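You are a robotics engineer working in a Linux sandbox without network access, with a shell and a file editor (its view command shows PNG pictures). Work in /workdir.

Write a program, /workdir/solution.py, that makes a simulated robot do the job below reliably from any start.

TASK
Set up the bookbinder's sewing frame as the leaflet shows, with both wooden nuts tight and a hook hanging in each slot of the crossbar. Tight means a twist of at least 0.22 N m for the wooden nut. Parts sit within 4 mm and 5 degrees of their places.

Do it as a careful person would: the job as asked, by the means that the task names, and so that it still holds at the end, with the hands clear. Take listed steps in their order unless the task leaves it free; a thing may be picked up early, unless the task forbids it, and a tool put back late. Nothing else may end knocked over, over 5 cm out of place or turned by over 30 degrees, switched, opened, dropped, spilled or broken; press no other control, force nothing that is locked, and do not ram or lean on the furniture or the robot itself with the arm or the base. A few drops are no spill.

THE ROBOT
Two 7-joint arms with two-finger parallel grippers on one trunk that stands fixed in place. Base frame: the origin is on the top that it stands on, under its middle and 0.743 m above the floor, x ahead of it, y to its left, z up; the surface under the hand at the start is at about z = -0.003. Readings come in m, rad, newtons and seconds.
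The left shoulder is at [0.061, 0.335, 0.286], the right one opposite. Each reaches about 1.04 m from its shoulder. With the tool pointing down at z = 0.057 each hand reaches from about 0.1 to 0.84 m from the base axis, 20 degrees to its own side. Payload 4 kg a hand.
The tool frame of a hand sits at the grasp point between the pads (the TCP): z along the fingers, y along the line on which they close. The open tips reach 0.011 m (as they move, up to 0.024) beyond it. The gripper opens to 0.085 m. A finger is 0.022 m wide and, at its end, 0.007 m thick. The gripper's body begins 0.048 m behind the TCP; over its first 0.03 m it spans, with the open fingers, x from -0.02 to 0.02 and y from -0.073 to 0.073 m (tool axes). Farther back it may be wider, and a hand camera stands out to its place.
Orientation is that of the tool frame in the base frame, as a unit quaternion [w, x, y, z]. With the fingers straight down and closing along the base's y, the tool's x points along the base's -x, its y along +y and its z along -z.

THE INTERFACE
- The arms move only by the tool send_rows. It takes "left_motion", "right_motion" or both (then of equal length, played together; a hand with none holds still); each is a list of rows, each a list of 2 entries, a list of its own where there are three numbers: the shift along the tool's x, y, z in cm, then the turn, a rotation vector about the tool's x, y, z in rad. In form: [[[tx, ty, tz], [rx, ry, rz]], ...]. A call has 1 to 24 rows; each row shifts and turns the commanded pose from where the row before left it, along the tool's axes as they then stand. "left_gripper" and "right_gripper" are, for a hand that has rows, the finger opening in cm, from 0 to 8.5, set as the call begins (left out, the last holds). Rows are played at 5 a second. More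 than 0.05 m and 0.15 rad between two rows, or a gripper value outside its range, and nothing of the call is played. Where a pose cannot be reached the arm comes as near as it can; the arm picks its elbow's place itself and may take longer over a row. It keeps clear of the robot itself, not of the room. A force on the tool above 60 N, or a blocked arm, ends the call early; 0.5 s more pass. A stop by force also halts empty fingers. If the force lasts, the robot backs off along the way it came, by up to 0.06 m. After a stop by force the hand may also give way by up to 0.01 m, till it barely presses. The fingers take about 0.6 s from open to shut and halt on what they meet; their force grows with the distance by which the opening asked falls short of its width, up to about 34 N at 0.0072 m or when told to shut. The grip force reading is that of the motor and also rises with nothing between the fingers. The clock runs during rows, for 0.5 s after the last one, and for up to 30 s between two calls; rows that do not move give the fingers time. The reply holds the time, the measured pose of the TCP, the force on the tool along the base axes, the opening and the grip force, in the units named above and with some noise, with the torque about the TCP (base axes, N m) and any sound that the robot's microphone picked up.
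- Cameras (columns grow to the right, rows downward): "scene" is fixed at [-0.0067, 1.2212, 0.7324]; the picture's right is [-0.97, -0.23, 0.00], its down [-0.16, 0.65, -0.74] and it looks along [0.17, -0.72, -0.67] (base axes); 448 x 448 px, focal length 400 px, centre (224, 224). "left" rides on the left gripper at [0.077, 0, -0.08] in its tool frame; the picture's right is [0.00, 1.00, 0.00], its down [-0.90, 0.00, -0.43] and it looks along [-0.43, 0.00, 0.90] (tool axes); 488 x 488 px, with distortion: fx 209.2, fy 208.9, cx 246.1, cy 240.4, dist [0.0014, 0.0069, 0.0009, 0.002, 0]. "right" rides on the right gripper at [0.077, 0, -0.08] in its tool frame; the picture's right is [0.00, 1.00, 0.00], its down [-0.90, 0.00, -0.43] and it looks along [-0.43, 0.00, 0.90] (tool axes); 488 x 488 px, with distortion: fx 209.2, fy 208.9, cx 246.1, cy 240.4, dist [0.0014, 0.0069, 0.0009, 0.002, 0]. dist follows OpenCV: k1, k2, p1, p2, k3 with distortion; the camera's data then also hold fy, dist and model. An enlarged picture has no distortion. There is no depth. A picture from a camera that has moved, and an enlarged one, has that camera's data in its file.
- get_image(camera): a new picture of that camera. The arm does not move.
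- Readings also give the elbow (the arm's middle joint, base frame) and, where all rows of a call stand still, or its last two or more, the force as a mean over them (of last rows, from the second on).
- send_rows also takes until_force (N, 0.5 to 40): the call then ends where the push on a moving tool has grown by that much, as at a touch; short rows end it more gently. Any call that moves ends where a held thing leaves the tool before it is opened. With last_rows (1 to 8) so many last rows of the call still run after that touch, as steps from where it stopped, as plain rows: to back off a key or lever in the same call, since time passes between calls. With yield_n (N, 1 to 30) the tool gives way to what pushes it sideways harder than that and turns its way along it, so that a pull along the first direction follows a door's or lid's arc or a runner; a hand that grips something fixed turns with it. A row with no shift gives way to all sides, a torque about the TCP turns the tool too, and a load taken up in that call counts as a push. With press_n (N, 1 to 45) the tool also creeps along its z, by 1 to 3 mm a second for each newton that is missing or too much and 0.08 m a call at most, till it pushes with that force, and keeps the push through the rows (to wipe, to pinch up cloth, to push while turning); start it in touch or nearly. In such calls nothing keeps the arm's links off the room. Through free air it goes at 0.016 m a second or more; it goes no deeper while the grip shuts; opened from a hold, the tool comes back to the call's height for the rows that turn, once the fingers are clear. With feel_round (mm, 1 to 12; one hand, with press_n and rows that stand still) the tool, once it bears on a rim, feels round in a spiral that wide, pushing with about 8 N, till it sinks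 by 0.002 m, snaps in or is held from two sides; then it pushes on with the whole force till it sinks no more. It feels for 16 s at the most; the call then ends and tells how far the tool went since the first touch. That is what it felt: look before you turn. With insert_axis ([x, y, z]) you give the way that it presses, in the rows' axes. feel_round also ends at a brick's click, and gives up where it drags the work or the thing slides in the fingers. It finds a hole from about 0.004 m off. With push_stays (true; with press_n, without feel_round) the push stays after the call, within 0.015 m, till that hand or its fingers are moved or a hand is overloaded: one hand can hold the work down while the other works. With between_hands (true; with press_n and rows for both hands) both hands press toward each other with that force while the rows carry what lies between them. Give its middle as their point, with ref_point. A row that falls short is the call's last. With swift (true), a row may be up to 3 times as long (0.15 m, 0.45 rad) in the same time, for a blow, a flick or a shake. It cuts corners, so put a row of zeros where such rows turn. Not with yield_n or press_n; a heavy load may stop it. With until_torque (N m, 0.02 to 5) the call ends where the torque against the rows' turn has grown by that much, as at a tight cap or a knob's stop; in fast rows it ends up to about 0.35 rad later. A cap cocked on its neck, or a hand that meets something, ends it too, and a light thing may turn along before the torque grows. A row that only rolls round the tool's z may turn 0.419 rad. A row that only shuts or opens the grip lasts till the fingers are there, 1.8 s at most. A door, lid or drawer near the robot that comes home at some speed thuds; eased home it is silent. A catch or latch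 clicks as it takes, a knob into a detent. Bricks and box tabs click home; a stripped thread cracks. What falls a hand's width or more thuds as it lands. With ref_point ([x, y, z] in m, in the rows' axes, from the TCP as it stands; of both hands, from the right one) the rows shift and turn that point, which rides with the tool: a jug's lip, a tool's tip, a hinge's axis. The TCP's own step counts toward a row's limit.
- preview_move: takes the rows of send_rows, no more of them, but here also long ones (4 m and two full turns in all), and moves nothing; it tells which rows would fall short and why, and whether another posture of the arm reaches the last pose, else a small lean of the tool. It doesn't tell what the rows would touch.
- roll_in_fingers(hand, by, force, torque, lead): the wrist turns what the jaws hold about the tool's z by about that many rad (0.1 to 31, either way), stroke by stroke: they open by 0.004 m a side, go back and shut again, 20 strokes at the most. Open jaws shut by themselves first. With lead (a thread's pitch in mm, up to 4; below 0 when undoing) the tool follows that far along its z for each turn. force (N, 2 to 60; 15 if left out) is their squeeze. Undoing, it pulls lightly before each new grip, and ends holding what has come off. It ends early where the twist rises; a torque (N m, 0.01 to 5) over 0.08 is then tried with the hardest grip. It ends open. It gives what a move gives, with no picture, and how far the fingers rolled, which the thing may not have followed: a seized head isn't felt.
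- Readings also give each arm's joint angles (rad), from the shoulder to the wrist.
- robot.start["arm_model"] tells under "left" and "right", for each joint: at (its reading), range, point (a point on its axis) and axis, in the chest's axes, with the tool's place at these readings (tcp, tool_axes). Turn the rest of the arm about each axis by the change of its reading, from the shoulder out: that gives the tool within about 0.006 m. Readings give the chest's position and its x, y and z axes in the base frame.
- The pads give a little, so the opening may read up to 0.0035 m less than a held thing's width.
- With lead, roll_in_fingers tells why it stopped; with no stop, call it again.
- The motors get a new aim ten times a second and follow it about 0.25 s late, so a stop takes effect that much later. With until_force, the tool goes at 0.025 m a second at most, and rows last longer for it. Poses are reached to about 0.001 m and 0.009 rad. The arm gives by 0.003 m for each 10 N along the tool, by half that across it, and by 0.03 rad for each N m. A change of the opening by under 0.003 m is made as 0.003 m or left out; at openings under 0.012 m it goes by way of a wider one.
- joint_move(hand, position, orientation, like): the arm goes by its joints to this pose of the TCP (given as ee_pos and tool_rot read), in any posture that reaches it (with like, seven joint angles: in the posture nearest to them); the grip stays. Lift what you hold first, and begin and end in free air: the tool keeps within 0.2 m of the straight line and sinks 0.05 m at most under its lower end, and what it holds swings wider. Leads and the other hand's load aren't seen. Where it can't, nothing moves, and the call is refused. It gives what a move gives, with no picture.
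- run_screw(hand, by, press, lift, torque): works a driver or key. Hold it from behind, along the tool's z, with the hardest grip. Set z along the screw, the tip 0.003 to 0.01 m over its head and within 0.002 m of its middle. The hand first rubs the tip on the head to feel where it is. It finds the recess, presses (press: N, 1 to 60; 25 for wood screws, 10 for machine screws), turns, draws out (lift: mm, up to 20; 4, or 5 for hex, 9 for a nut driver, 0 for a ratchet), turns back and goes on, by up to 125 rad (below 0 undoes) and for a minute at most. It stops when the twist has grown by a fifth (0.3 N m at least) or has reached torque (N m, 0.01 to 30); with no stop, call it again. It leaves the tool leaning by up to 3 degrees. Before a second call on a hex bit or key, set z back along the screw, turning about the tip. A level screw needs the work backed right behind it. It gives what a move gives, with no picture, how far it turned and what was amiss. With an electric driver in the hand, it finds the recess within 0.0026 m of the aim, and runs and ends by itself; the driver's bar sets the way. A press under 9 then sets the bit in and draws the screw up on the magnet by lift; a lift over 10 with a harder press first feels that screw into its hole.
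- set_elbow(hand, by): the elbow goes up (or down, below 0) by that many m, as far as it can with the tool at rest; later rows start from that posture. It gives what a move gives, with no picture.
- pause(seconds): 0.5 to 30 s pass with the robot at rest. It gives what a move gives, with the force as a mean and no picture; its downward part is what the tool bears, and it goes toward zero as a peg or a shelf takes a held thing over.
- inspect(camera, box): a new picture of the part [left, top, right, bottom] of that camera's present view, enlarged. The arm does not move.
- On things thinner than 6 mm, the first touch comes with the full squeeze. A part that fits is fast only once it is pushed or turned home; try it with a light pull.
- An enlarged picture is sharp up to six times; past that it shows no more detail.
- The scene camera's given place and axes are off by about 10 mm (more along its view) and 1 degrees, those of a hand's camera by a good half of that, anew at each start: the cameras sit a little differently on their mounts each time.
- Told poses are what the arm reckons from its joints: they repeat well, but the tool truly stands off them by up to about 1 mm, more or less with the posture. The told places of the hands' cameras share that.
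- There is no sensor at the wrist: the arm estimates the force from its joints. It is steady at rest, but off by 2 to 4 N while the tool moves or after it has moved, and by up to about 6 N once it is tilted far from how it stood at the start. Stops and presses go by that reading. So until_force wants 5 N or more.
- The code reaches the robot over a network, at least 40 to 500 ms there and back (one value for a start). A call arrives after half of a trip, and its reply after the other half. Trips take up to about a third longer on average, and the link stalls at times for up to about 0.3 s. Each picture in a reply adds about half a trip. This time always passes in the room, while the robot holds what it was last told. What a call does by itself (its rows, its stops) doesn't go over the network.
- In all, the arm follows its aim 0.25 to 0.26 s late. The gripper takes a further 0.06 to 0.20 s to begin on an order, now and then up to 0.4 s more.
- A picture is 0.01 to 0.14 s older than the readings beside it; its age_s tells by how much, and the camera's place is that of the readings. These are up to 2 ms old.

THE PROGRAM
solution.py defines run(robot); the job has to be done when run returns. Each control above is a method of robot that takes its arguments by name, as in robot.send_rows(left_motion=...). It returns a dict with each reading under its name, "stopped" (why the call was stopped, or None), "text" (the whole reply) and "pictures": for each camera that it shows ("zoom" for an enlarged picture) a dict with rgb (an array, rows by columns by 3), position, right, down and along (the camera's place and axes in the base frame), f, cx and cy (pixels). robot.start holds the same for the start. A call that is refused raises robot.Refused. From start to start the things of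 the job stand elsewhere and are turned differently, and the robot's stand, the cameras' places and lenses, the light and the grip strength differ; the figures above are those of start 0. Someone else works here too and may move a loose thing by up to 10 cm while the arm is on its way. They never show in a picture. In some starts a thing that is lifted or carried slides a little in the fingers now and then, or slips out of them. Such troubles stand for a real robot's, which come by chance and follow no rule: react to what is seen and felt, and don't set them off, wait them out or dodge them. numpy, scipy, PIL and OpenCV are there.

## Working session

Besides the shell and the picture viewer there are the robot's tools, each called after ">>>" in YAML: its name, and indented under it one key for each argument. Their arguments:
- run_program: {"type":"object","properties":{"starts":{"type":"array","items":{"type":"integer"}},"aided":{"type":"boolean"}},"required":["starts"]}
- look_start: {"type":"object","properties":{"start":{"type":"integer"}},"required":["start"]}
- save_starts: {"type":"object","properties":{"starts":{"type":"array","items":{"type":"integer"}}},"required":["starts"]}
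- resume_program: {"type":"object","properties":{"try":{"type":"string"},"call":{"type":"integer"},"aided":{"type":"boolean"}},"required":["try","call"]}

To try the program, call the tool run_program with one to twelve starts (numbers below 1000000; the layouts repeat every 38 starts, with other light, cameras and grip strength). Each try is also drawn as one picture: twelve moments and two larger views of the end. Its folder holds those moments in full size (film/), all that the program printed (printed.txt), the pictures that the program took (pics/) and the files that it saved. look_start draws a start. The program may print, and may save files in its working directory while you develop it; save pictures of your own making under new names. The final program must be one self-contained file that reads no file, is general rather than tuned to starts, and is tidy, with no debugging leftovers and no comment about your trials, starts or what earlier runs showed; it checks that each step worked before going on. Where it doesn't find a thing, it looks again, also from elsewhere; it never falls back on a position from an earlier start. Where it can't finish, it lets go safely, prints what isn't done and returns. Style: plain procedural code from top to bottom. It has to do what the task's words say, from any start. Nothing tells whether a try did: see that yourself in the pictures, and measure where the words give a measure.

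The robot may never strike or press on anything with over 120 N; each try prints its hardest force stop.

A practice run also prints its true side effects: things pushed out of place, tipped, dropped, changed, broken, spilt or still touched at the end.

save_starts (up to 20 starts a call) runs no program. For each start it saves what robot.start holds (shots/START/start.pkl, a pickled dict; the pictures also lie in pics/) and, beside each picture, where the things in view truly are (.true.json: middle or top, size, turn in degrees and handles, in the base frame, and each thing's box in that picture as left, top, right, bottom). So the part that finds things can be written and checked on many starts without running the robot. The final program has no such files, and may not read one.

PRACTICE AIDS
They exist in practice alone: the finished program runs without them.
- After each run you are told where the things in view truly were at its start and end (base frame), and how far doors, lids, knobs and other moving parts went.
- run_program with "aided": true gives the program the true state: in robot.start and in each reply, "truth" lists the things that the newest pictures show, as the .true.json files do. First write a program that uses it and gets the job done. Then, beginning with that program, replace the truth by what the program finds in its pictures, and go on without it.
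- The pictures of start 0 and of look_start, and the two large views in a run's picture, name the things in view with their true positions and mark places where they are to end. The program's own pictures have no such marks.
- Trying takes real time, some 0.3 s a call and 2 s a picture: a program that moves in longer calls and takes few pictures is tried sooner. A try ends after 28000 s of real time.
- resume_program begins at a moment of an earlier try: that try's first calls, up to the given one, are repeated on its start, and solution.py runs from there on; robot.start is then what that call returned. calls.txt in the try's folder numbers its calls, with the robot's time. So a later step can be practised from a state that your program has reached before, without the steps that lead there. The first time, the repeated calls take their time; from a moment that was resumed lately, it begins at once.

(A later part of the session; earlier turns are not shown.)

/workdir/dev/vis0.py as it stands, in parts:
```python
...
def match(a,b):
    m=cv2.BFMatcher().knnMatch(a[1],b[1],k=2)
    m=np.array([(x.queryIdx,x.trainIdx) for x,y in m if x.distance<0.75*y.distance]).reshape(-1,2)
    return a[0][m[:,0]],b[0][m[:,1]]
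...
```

>>> run_program:
  starts: [122,137,139,144,152,153,154,155]
  aided: true

```text
start 122: the program ran to its end; ended at 1690 s after 929 calls; force stops 0; side effects: none; picture: runs/036_start122/film.png
truly, at the start (base frame, m): sewing frame bed middle [0.304, 0.288, 0.015], turned 167.0 degrees; frame upright middle [0.148, 0.771, 0.108], turned 93.0 degrees; frame upright middle [0.268, 0.753, 0.108], turned 130.0 degrees; crossbar middle [0.371, 0.473, 0.008], turned -9.0 degrees; tape hook middle [0.233, 0.065, 0.056], turned -70.0 degrees; tape hook middle [0.252, 0.011, 0.056], turned -70.0 degrees; tape hook middle [0.271, -0.043, 0.056], turned -70.0 degrees; wooden nut middle [0.398, 0.841, 0.011], turned -39.0 degrees; wooden nut middle [0.197, 0.609, 0.011], turned 104.0 degrees; hook stand middle [0.252, 0.011, 0.037], turned -70.0 degrees; letter o type middle [0.33, -0.149, 0.014], turned -96.0 degrees; letter a type middle [0.282, -0.144, 0.014], turned -96.0 degrees; letter p type middle [0.326, -0.191, 0.014], turned -96.0 degrees; letter e type middle [0.278, -0.186, 0.014], turned -96.0 degrees; letter r type middle [0.322, -0.233, 0.014], turned -96.0 degrees; upright stand middle [0.382, 0.68, 0.014], turned -96.0 degrees
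truly, at the end (base frame, m): sewing frame bed middle [0.304, 0.288, 0.015], turned 167.0 degrees; frame upright middle [0.428, 0.206, 0.116], turned 76.0 degrees; frame upright middle [0.156, 0.269, 0.116], turned -14.0 degrees; crossbar middle [0.292, 0.236, 0.199], turned -13.0 degrees; tape hook middle [0.293, 0.237, 0.189], turned 167.0 degrees; tape hook middle [0.23, 0.251, 0.189], turned 167.0 degrees; tape hook middle [0.357, 0.222, 0.189], turned 168.0 degrees; wooden nut middle [0.428, 0.206, 0.222], turned -104.0 degrees; wooden nut middle [0.156, 0.269, 0.222], turned -51.0 degrees; leaflet middle [0.581, -0.51, 0.128], turned -96.0 degrees; letter r type middle [0.322, -0.233, 0.014], turned -96.0 degrees; letter t type middle [0.318, -0.276, 0.014], turned -96.0 degrees; letter p type middle [0.326, -0.191, 0.014], turned -96.0 degrees

start 137: the program ran to its end; ended at 1364 s after 800 calls; force stops 0; side effects: none; picture: runs/036_start137/film.png
truly, at the start (base frame, m): sewing frame bed middle [0.444, 0.312, 0.01], turned -67.0 degrees; frame upright middle [0.48, 0.541, 0.095], turned 14.0 degrees; frame upright middle [0.591, 0.524, 0.095], turned -121.0 degrees; crossbar middle [0.655, 0.369, 0.003], turned -47.0 degrees; tape hook middle [0.237, 0.169, 0.048], turned -136.0 degrees; tape hook middle [0.199, 0.133, 0.048], turned -136.0 degrees; tape hook middle [0.161, 0.096, 0.048], turned -136.0 degrees; wooden nut middle [0.621, 0.62, 0.006], turned -162.0 degrees; wooden nut middle [0.727, 0.392, 0.006], turned -167.0 degrees; leaflet middle [0.608, -0.003, 0.117], turned -130.0 degrees; hook stand middle [0.199, 0.133, 0.03], turned -136.0 degrees; letter o type middle [0.167, -0.073, 0.012], turned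 -134.0 degrees; letter a type middle [0.128, -0.035, 0.012], turned -134.0 degrees; letter p type middle [0.133, -0.107, 0.012], turned -134.0 degrees; letter e type middle [0.095, -0.069, 0.012], turned -134.0 degrees
truly, at the end (base frame, m): sewing frame bed middle [0.444, 0.312, 0.01], turned -67.0 degrees; frame upright middle [0.438, 0.449, 0.103], turned 22.0 degrees; frame upright middle [0.538, 0.212, 0.103], turned -158.0 degrees; crossbar middle [0.488, 0.331, 0.179], turned -67.0 degrees; tape hook middle [0.465, 0.386, 0.17], turned -68.0 degrees; tape hook middle [0.489, 0.33, 0.17], turned -67.0 degrees; tape hook middle [0.512, 0.276, 0.17], turned -66.0 degrees; wooden nut middle [0.438, 0.449, 0.201], turned 18.0 degrees; wooden nut middle [0.538, 0.212, 0.201], turned 13.0 degrees
Trouble: the crossbar is not between the fingers
Trouble: the crossbar is not where it was

start 139: the program ran to its end; ended at 1565 s after 926 calls; force stops 0; side effects: none; picture: runs/036_start139/film.png
truly, at the start (base frame, m): sewing frame bed middle [0.342, 0.255, 0.013], turned -155.0 degrees; frame upright middle [0.292, 0.707, 0.101], turned 107.0 degrees; frame upright middle [0.127, 0.682, 0.101], turned 101.0 degrees; crossbar middle [0.376, 0.489, 0.006], turned 2.0 degrees; tape hook middle [0.24, 0.008, 0.052], turned -109.0 degrees; tape hook middle [0.223, -0.043, 0.052], turned -109.0 degrees; tape hook middle [0.205, -0.094, 0.052], turned -109.0 degrees; wooden nut middle [0.128, 0.576, 0.009], turned -122.0 degrees; wooden nut middle [0.225, 0.643, 0.009], turned -176.0 degrees; hook stand middle [0.223, -0.043, 0.034], turned -109.0 degrees; letter o type middle [0.311, -0.195, 0.014], turned -95.0 degrees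; letter a type middle [0.261, -0.191, 0.014], turned -95.0 degrees; letter p type middle [0.307, -0.239, 0.014], turned -95.0 degrees; letter e type middle [0.257, -0.235, 0.014], turned -95.0 degrees
truly, at the end (base frame, m): sewing frame bed middle [0.342, 0.255, 0.013], turned -155.0 degrees; frame upright middle [0.242, 0.154, 0.109], turned 24.0 degrees; frame upright middle [0.483, 0.267, 0.109], turned 114.0 degrees; crossbar middle [0.362, 0.21, 0.188], turned 25.0 degrees; tape hook middle [0.418, 0.237, 0.178], turned -155.0 degrees; tape hook middle [0.306, 0.184, 0.178], turned -156.0 degrees; tape hook middle [0.362, 0.209, 0.178], turned -155.0 degrees; wooden nut middle [0.242, 0.154, 0.21], turned 80.0 degrees; wooden nut middle [0.483, 0.267, 0.21], turned -2.0 degrees; leaflet middle [0.565, -0.557, 0.139], turned -95.0 degrees
Trouble: the upright slipped out of the fingers
Trouble: the upright slipped out of the fingers

start 144: the program ran to its end; ended at 1265 s after 780 calls; force stops 0; side effects: none; picture: runs/036_start144/film.png
truly, at the start (base frame, m): sewing frame bed middle [0.447, 0.288, 0.007], turned -51.0 degrees; frame upright middle [0.426, 0.719, 0.092], turned -62.0 degrees; frame upright middle [0.568, 0.579, 0.092], turned -163.0 degrees; crossbar middle [0.789, 0.507, 0.001], turned -139.0 degrees; tape hook middle [0.16, 0.26, 0.045], turned -138.0 degrees; tape hook middle [0.121, 0.224, 0.045], turned -138.0 degrees; tape hook middle [0.082, 0.189, 0.045], turned -138.0 degrees; wooden nut middle [0.515, 0.639, 0.003], turned 22.0 degrees; wooden nut middle [0.509, 0.474, 0.003], turned 0.0 degrees; letter o type middle [0.153, -0.074, 0.008], turned -131.0 degrees; leaflet middle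 [0.681, 0.073, 0.128], turned -137.0 degrees; letter a type middle [0.116, -0.042, 0.008], turned -131.0 degrees; letter p type middle [0.124, -0.107, 0.008], turned -131.0 degrees; letter e type middle [0.087, -0.074, 0.008], turned -131.0 degrees; hook stand middle [0.121, 0.224, 0.027], turned -138.0 degrees; letter r type middle [0.095, -0.139, 0.008], turned -131.0 degrees
truly, at the end (base frame, m): sewing frame bed middle [0.447, 0.288, 0.007], turned -51.0 degrees; frame upright middle [0.403, 0.418, 0.1], turned -52.0 degrees; frame upright middle [0.565, 0.219, 0.1], turned 129.0 degrees; crossbar middle [0.484, 0.318, 0.176], turned -51.0 degrees; tape hook middle [0.485, 0.319, 0.167], turned -51.0 degrees; tape hook middle [0.448, 0.363, 0.167], turned -50.0 degrees; tape hook middle [0.522, 0.271, 0.167], turned -52.0 degrees; wooden nut middle [0.565, 0.219, 0.197], turned 5.0 degrees; wooden nut middle [0.403, 0.418, 0.197], turned 63.0 degrees

start 152: the program ran to its end; ended at 4060 s after 1660 calls; force stops 0; side effects: none; picture: runs/036_start152/film.png
truly, at the start (base frame, m): sewing frame bed middle [0.341, 0.372, 0.014], turned 169.0 degrees; frame upright middle [0.312, 0.546, 0.102], turned 53.0 degrees; frame upright middle [0.07, 0.58, 0.102], turned 114.0 degrees; crossbar middle [0.37, 0.646, 0.007], turned -4.0 degrees; tape hook middle [0.181, 0.187, 0.053], turned -103.0 degrees; tape hook middle [0.169, 0.134, 0.053], turned -103.0 degrees; tape hook middle [0.156, 0.081, 0.053], turned -103.0 degrees; wooden nut middle [0.195, 0.774, 0.009], turned 150.0 degrees; wooden nut middle [0.185, 0.896, 0.009], turned 32.0 degrees; letter o type middle [0.339, -0.04, 0.014], turned -93.0 degrees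; letter a type middle [0.289, -0.037, 0.014], turned -93.0 degrees; letter p type middle [0.337, -0.085, 0.014], turned -93.0 degrees; letter e type middle [0.286, -0.082, 0.014], turned -93.0 degrees; letter r type middle [0.334, -0.129, 0.014], turned -93.0 degrees; letter g type middle [0.284, -0.127, 0.014], turned -93.0 degrees; type case middle [0.309, -0.128, 0.003], turned -93.0 degrees
truly, at the end (base frame, m): sewing frame bed middle [0.341, 0.372, 0.014], turned 169.0 degrees; frame upright middle [0.201, 0.349, 0.11], turned -11.0 degrees; frame upright middle [0.463, 0.298, 0.11], turned 78.0 degrees; crossbar middle [0.332, 0.322, 0.189], turned 169.0 degrees; tape hook middle [0.417, 0.325, 0.2], turned 82.0 degrees; tape hook middle [0.27, 0.333, 0.18], turned 170.0 degrees; wooden nut middle [0.201, 0.349, 0.211], turned -108.0 degrees; wooden nut middle [0.463, 0.298, 0.211], turned -26.0 degrees; upright stand middle [0.355, 0.786, 0.032], turned -93.0 degrees; hook stand middle [0.169, 0.134, 0.035], turned -103.0 degrees; leaflet middle [0.656, 0.413, 0.135], turned -97.0 degrees
Trouble: the crossbar slipped out of the fingers
Trouble: the hook slipped out of the fingers
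Trouble: one hook is not to be seen
Trouble: one hook is not to be seen
Trouble: one hook is not to be seen
Trouble: one hook is not to be seen
Trouble: one hook is not to be seen
Trouble: one hook is not to be seen
Trouble: one hook is not to be seen
Trouble: the hook is not where it was
Trouble: one hook is not to be seen
stopped by the wrapper

start 153: the program ran to its end; ended at 1469 s after 826 calls; force stops 0; side effects: none; picture: runs/036_start153/film.png
truly, at the start (base frame, m): sewing frame bed middle [0.446, 0.291, 0.016], turned -90.0 degrees; frame upright middle [0.506, 0.591, 0.108], turned 124.0 degrees; frame upright middle [0.483, 0.702, 0.108], turned -6.0 degrees; crossbar middle [0.379, 0.528, 0.009], turned -5.0 degrees; tape hook middle [0.141, 0.079, 0.057], turned -77.0 degrees; tape hook middle [0.154, 0.023, 0.057], turned -77.0 degrees; tape hook middle [0.168, -0.032, 0.057], turned -77.0 degrees; wooden nut middle [0.215, 0.299, 0.011], turned -47.0 degrees; wooden nut middle [0.297, 0.813, 0.011], turned 15.0 degrees; hook stand middle [0.154, 0.023, 0.038], turned -77.0 degrees; letter o type middle [0.347, -0.173, 0.015], turned -95.0 degrees; letter a type middle [0.298, -0.169, 0.015], turned -95.0 degrees; letter p type middle [0.343, -0.216, 0.015], turned -95.0 degrees; letter e type middle [0.294, -0.212, 0.015], turned -95.0 degrees; upright stand middle [0.387, 0.655, 0.015], turned -95.0 degrees; letter r type middle [0.339, -0.259, 0.015], turned -95.0 degrees
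truly, at the end (base frame, m): sewing frame bed middle [0.446, 0.291, 0.016], turned -90.0 degrees; frame upright middle [0.497, 0.152, 0.116], turned 89.0 degrees; frame upright middle [0.498, 0.431, 0.116], turned -1.0 degrees; crossbar middle [0.498, 0.291, 0.199], turned -90.0 degrees; tape hook middle [0.499, 0.356, 0.189], turned -90.0 degrees; tape hook middle [0.498, 0.291, 0.189], turned -90.0 degrees; tape hook middle [0.499, 0.226, 0.189], turned -90.0 degrees; wooden nut middle [0.497, 0.152, 0.222], turned -156.0 degrees; wooden nut middle [0.498, 0.431, 0.222], turned -138.0 degrees; letter r type middle [0.339, -0.259, 0.015], turned -95.0 degrees; letter p type middle [0.343, -0.216, 0.015], turned -95.0 degrees; leaflet middle [0.601, -0.533, 0.138], turned -95.0 degrees; letter t type middle [0.336, -0.303, 0.015], turned -95.0 degrees; letter o type middle [0.347, -0.173, 0.015], turned -95.0 degrees; letter y type middle [0.332, -0.346, 0.015], turned -95.0 degrees

start 154: the program ran to its end; ended at 1688 s after 1038 calls; force stops 0; side effects: none; picture: runs/036_start154/film.png
truly, at the start (base frame, m): sewing frame bed middle [0.36, 0.453, 0.014], turned 147.0 degrees; frame upright middle [0.552, 0.66, 0.106], turned -45.0 degrees; frame upright middle [0.768, 0.562, 0.106], turned 57.0 degrees; crossbar middle [0.613, 0.526, 0.007], turned -38.0 degrees; tape hook middle [0.25, 0.183, 0.055], turned -103.0 degrees; tape hook middle [0.237, 0.127, 0.055], turned -103.0 degrees; tape hook middle [0.224, 0.071, 0.055], turned -103.0 degrees; wooden nut middle [0.746, 0.744, 0.009], turned -145.0 degrees; wooden nut middle [0.629, 0.403, 0.009], turned 153.0 degrees; hook stand middle [0.237, 0.127, 0.036],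 turned -103.0 degrees; leaflet middle [0.609, 0.131, 0.123], turned -128.0 degrees; letter o type middle [0.178, -0.023, 0.014], turned -128.0 degrees; letter a type middle [0.138, 0.009, 0.014], turned -128.0 degrees; letter p type middle [0.15, -0.058, 0.014], turned -128.0 degrees; letter e type middle [0.111, -0.026, 0.014], turned -128.0 degrees; letter r type middle [0.122, -0.093, 0.014], turned -128.0 degrees
truly, at the end (base frame, m): sewing frame bed middle [0.36, 0.453, 0.014], turned 147.0 degrees; frame upright middle [0.449, 0.333, 0.115], turned -34.0 degrees; frame upright middle [0.214, 0.485, 0.115], turned -33.0 degrees; crossbar middle [0.332, 0.409, 0.198], turned -33.0 degrees; tape hook middle [0.386, 0.374, 0.188], turned 147.0 degrees; tape hook middle [0.333, 0.408, 0.188], turned 146.0 degrees; tape hook middle [0.276, 0.445, 0.188], turned 147.0 degrees; wooden nut middle [0.449, 0.333, 0.221], turned -170.0 degrees; wooden nut middle [0.214, 0.485, 0.221], turned 62.0 degrees; leaflet middle [0.189, -0.465, 0.123], turned -128.0 degrees
Trouble: the nut is not between the fingers
Trouble: the nut is not where it was
Trouble: the crossbar is not where it was
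Trouble: the crossbar is not where it was
Trouble: the crossbar is not where it was

start 155: the program ran to its end; ended at 1443 s after 829 calls; force stops 0; side effects: none; picture: runs/036_start155/film.png
truly, at the start (base frame, m): sewing frame bed middle [0.291, 0.439, 0.01], turned 144.0 degrees; frame upright middle [0.583, 0.812, 0.099], turned 61.0 degrees; frame upright middle [0.503, 0.701, 0.099], turned 110.0 degrees; crossbar middle [0.442, 0.65, 0.003], turned 137.0 degrees; tape hook middle [0.19, 0.254, 0.05], turned -125.0 degrees; tape hook middle [0.159, 0.209, 0.05], turned -125.0 degrees; tape hook middle [0.128, 0.163, 0.05], turned -125.0 degrees; wooden nut middle [0.781, 0.594, 0.005], turned 162.0 degrees; wooden nut middle [0.658, 0.373, 0.005], turned -162.0 degrees; letter o type middle [0.181, -0.017, 0.012], turned -129.0 degrees; letter a type middle [0.139, 0.018, 0.012], turned -129.0 degrees; letter p type middle [0.15, -0.055, 0.012], turned -129.0 degrees; hook stand middle [0.159, 0.209, 0.031], turned -125.0 degrees; letter e type middle [0.108, -0.02, 0.012], turned -129.0 degrees; letter r type middle [0.12, -0.093, 0.012], turned -129.0 degrees; upright stand middle [0.673, 0.637, 0.009], turned -129.0 degrees
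truly, at the end (base frame, m): sewing frame bed middle [0.291, 0.439, 0.01], turned 144.0 degrees; frame upright middle [0.152, 0.479, 0.107], turned 143.0 degrees; frame upright middle [0.37, 0.319, 0.107], turned 143.0 degrees; crossbar middle [0.261, 0.398, 0.187], turned 144.0 degrees; tape hook middle [0.21, 0.435, 0.178], turned 145.0 degrees; tape hook middle [0.31, 0.361, 0.178], turned 144.0 degrees; tape hook middle [0.261, 0.398, 0.178], turned 144.0 degrees; wooden nut middle [0.152, 0.479, 0.21], turned -28.0 degrees; wooden nut middle [0.37, 0.319, 0.21], turned 47.0 degrees
```

```bash
cd /workdir; cat > dev/tw.sh <<'E'
#!/bin/bash
cd /workdir; for d in "$@"; do [ -f $d/log.txt ] && awk -v d=$(basename $d) 'BEGIN{printf "\n%s",substr(d,10)} /> tighten/{on=1; printf " | "} on&&/plan_turning/{printf "n%s: ",$NF} on&&/until_torque/&&/stopped in row/{match($0,/row [0-9]+/); printf "S%s ", substr($0,RSTART+4,RLENGTH-4)} /NUT/{y[$3]=$4} on&&/greatest_twist/{printf "%s ",$4} on&&/rest nut/{if(on++==2) printf "(%s %s)",y[0],y[1]} /> pick_up/{on=0} END{printf " end (%s %s)",y[0],y[1]}' $d/log.txt; done | grep -v '^$'
E
dev/tw.sh runs/036*; echo; grep -E "slipped|suspect|!!|rest hook|rest upright.*sup 0.[0-4]" runs/036_start152/log.txt | sed -E 's/ moved \[[^]]*\]//; s/ +/ /g' | awk '$1>1000' | cut -c1-120 | head -40; grep -B3 "!! .*crossbar is not" runs/036_start154/log.txt | grep -v send_ | sed -E 's/ +/ /g' | cut -c1-150
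```

```text
122 | n40: 0.41 0.49 0.40 ( -104) | n16: 0.22 S10 0.48 0.38 0.40 (-51 -103) | n40: S3 0.50 0.40 0.37 (-51 -104) end (-51 -104)
137 | n40: 0.07 0.62 0.47 0.78 ( 18) | n40: 0.06 0.69 0.68 0.66 (13 19) | n40: S3 0.57 0.51 0.56 (13 18) end (13 18)
139 | n40: -0.01 0.10 S8 0.72 0.74 0.63 (-2 ) | n40: S4 0.53 0.48 0.69 (-2 80) | n40: S4 0.51 0.51 0.72 (-2 80) end (-2 80)
144 | n40: S3 0.59 0.52 0.65 ( 5) | n40: 0.09 S21 0.50 0.41 0.69 (63 5) | n40: S2 0.65 0.69 0.61 (63 5) end (63 5)
152 | n40: S2 0.55 0.51 0.55 (-27 ) | n40: S24 0.50 0.62 0.60 (-26 -108) | n40: S4 0.35 0.38 0.49 (-27 -108) end (-26 -108)
153 | n40: S21 0.44 0.50 0.47 (-138 ) | n40: 0.07 S17 0.38 0.38 0.42 (-137 -156) | n40: S5 0.46 0.46 0.35 (-138 -156) end (-138 -156)
154 | n40: 0.27 0.10 S9 0.59 0.71 0.58 ( 63) | n40: 0.00 0.19 0.20 S3 0.51 0.60 0.50 (-170 63) | n40: S10 0.48 0.72 0.45 (-170 62) end (-170 62)
155 | n40: 0.10 0.08 0.45 0.71 0.60 ( 48) | n40: 0.14 S10 0.52 0.51 0.53 (-28 48) | n40: S2 0.51 0.55 0.66 (-28 47) end (-28 47)

1193.4 rest hook sup 0.88 at [156. 81. 53.] err [-0.2 0.1 0.1] yaw 0.1 tilt 0.0/0
1207.8 rest hook sup 0.87 at [157. 81. 54.] err [ 0.7 -0.1 1.1] yaw -0.0 tilt 0.0/0
1215.6 rest hook sup 0.93 at [157. 81. 54.] err [ 0.8 -0.1 1.1] yaw 0.1 tilt 0.0/0
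1276.3 rest hook sup 0.89 at [270. 333. 181.] err [-0.5 -1. 0.6] yaw -1.1 tilt 0.0/0
1291.0 rest hook sup 0.79 at [270. 334. 180.] err [ 0.1 -0.5 -0.4] yaw -1.1 tilt 0.0/0
1301.4 rest hook sup 0.91 at [169. 134. 54.] err [-0.3 -0. 0.6] yaw -0.1 tilt 0.0/0
1309.1 rest hook sup 0.94 at [169. 134. 54.] err [0. 0.2 0.6] yaw -0.1 tilt 0.0/0
1372.2 rest hook sup 0.91 at [330. 321. 181.] err [-0.3 -0.7 0.5] yaw -0.9 tilt 0.0/0
1392.3 rest hook sup 0.84 at [330. 322. 180.] err [-0.3 -0.3 0.3] yaw -0.9 tilt 0.0/0
1412.1 rest hook sup 0.87 at [181. 187. 54.] err [-0. -0.3 0.6] yaw 0.3 tilt 0.0/0
1420.0 rest hook sup 0.93 at [181. 187. 54.] err [-0. 0.1 0.6] yaw -0.8 tilt 0.0/0
1486.2 !! lower the hook slipped out of the fingers state 1
1486.2 !! put_down the hook slipped out of the fingers state 2
1568.1 suspect 2 hook 42 at [196. 639. -19.] err [ -74.5 305.8 -199.1] yaw -59.3 tilt 0.0/0
1568.1 suspect 2 hook 42 at [ 327. -126. 7.] err [ -3.1 -448.4 -173.2] yaw 4.8 tilt 90.0/0
1568.1 suspect 2 hook 42 at [159. 759. -19.] err [-110.9 426.2 -199.2] yaw 24.8 tilt 0.0/0
1600.7 rest hook sup 0.00 at [196. 639. -19.] err [ -74.2 305.7 -199.4] yaw -39.0 tilt 0.3/0
1628.1 rest hook sup 0.50 at [ 344. -149. -15.] err [ 14. -471.3 -195.1] yaw 58.7 tilt 47.4/0
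1650.8 rest hook sup 0.00 at [160. 759. -19.] err [-109.7 426.5 -199.1] yaw -67.0 tilt 0.2/0
1673.6 rest hook sup 0.57 at [352. -22. -3.] err [ 21.7 -344. -182.7] yaw -67.5 tilt 45.2/0
1673.6 !! seek one hook is not to be seen state 3
1819.8 suspect 3 hook 42 at [429. 279. 14.] err [ 12.3 -46.4 -186. ] yaw -30.6 tilt 0.0/71
1819.8 suspect 3 hook 42 at [344. 680. -19.] err [ 74.4 347.1 -198.5] yaw 13.1 tilt 0.0/0
1819.8 suspect 3 hook 42 at [325. -58. 7.] err [ -4.6 -380.4 -173. ] yaw -61.5 tilt 90.0/0
1866.9 rest hook sup 0.40 at [454. 297. 59.] err [ 37.5 -28.3 -141.4] yaw 25.9 tilt 121.3/71
1897.2 rest hook sup 0.21 at [358. 703. 11.] err [ 87.7 369.6 -168.8] yaw -34.3 tilt 94.9/0
1926.4 rest hook sup 0.54 at [333. -84. -15.] err [ 3.1 -405.6 -194.7] yaw -77.0 tilt 4.5/0
1950.7 rest hook sup 0.00 at [168. 879. -10.] err [-101.6 546.3 -189.9] yaw -68.5 tilt 46.4/0
1950.7 !! seek one hook is not to be seen state 4
2224.3 suspect 4 hook 42 at [330. 402. 14.] err [ -0.1 80.4 -166. ] yaw -11.9 tilt 0.0/0
2224.3 suspect 4 hook 42 at [294. 518. -19.] err [ 24. 184.8 -198.8] yaw -11.9 tilt 0.0/0
2224.3 suspect 4 hook 42 at [ 289. -187. 9.] err [ -41.5 -509.3 -171.2] yaw 79.2 tilt 90.0/0
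2268.8 rest hook sup 0.02 at [329. 405. 66.] err [ -0.7 83.3 -114.5] yaw -7.1 tilt 178.8/0
2292.1 rest hook sup 0.20 at [287. 505. 21.] err [ 17. 172.5 -159.4] yaw 70.2 tilt 49.5/0
2313.3 rest hook sup 0.51 at [ 263. -220. -3.] err [ -67. -541.9 -182.9] yaw -22.8 tilt 42.4/0
2332.7 rest hook sup 0.36 at [580. 630. 27.] err [ 163.2 305. -173. ] yaw -64.1 tilt 57.5/71
2332.7 !! seek one hook is not to be seen state 5
2508.7 suspect 5 hook 42 at [316. 680. -19.] err [ 46.2 347.3 -199.2] yaw -28.3 tilt 0.0/0
2508.7 suspect 5 hook 42 at [ 289. -156. 8.] err [ -40.9 -477.8 -172.3] yaw -76.3 tilt 90.0/0
2508.7 suspect 5 hook 42 at [ 259. -151. 7.] err [ -70.5 -472.6 -172.8] yaw -38.1 tilt 90.0/0
 874.5 < lower short 17.3
 886.2 held nut sup 0.53 moved [ 1.5 -0.4 2.2] at [448. 331. 284.] err [1.1 0.2 1.8] yaw 0.1 tilt 4.6/2
 886.2 base crossbar sup 0.48 moved [-0. 4.1 -0.2] at [330. 411. 192.] err [-1.3 3.4 -6.2] yaw -0.3 tilt 0.0/0
 886.2 !! put_down the crossbar is not where it was state 2
--
 891.2 > put_down left nut
 898.9 held nut sup 0.56 moved [-1.1 -0. 1.1] at [447. 331. 282.] err [0.4 1.2 2.9] yaw -0.2 tilt 4.3/4
 898.9 base crossbar sup 0.48 moved [-0.3 4.1 -0.3] at [329. 411. 192.] err [-1.5 3.4 -6.3] yaw -0.3 tilt 0.0/0
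 898.9 !! put_down the crossbar is not where it was state 3
--
 935.2 < lower short 17.8
 946.7 held nut sup 0.57 moved [-0.3 0.5 -1.7] at [447. 334. 280.] err [-1. 1. 0.1] yaw -0.3 tilt 1.1/3
 946.7 base crossbar sup 0.39 moved [-1.1 1.7 1.2] at [330. 412. 194.] err [-2.4 3.1 -4.3] yaw 0.4 tilt 0.0/0
 946.7 !! put_down the crossbar is not where it was state 4
```

```bash
cd /workdir; ls runs/036_start152/film; python -c "
from PIL import Image
im=Image.open('runs/036_start152/film.png'); print(im.size); w,h=im.size; im.crop((0,h-w//2,w,h)).save('/tmp/a.png')"
```

```text
00_0s.png
01_88s.png
02_163s.png
03_369s.png
04_720s.png
05_992s.png
06_1360s.png
07_1680s.png
08_2322s.png
09_3195s.png
10_3544s.png
11_4060s.png
(1280, 1000)
```

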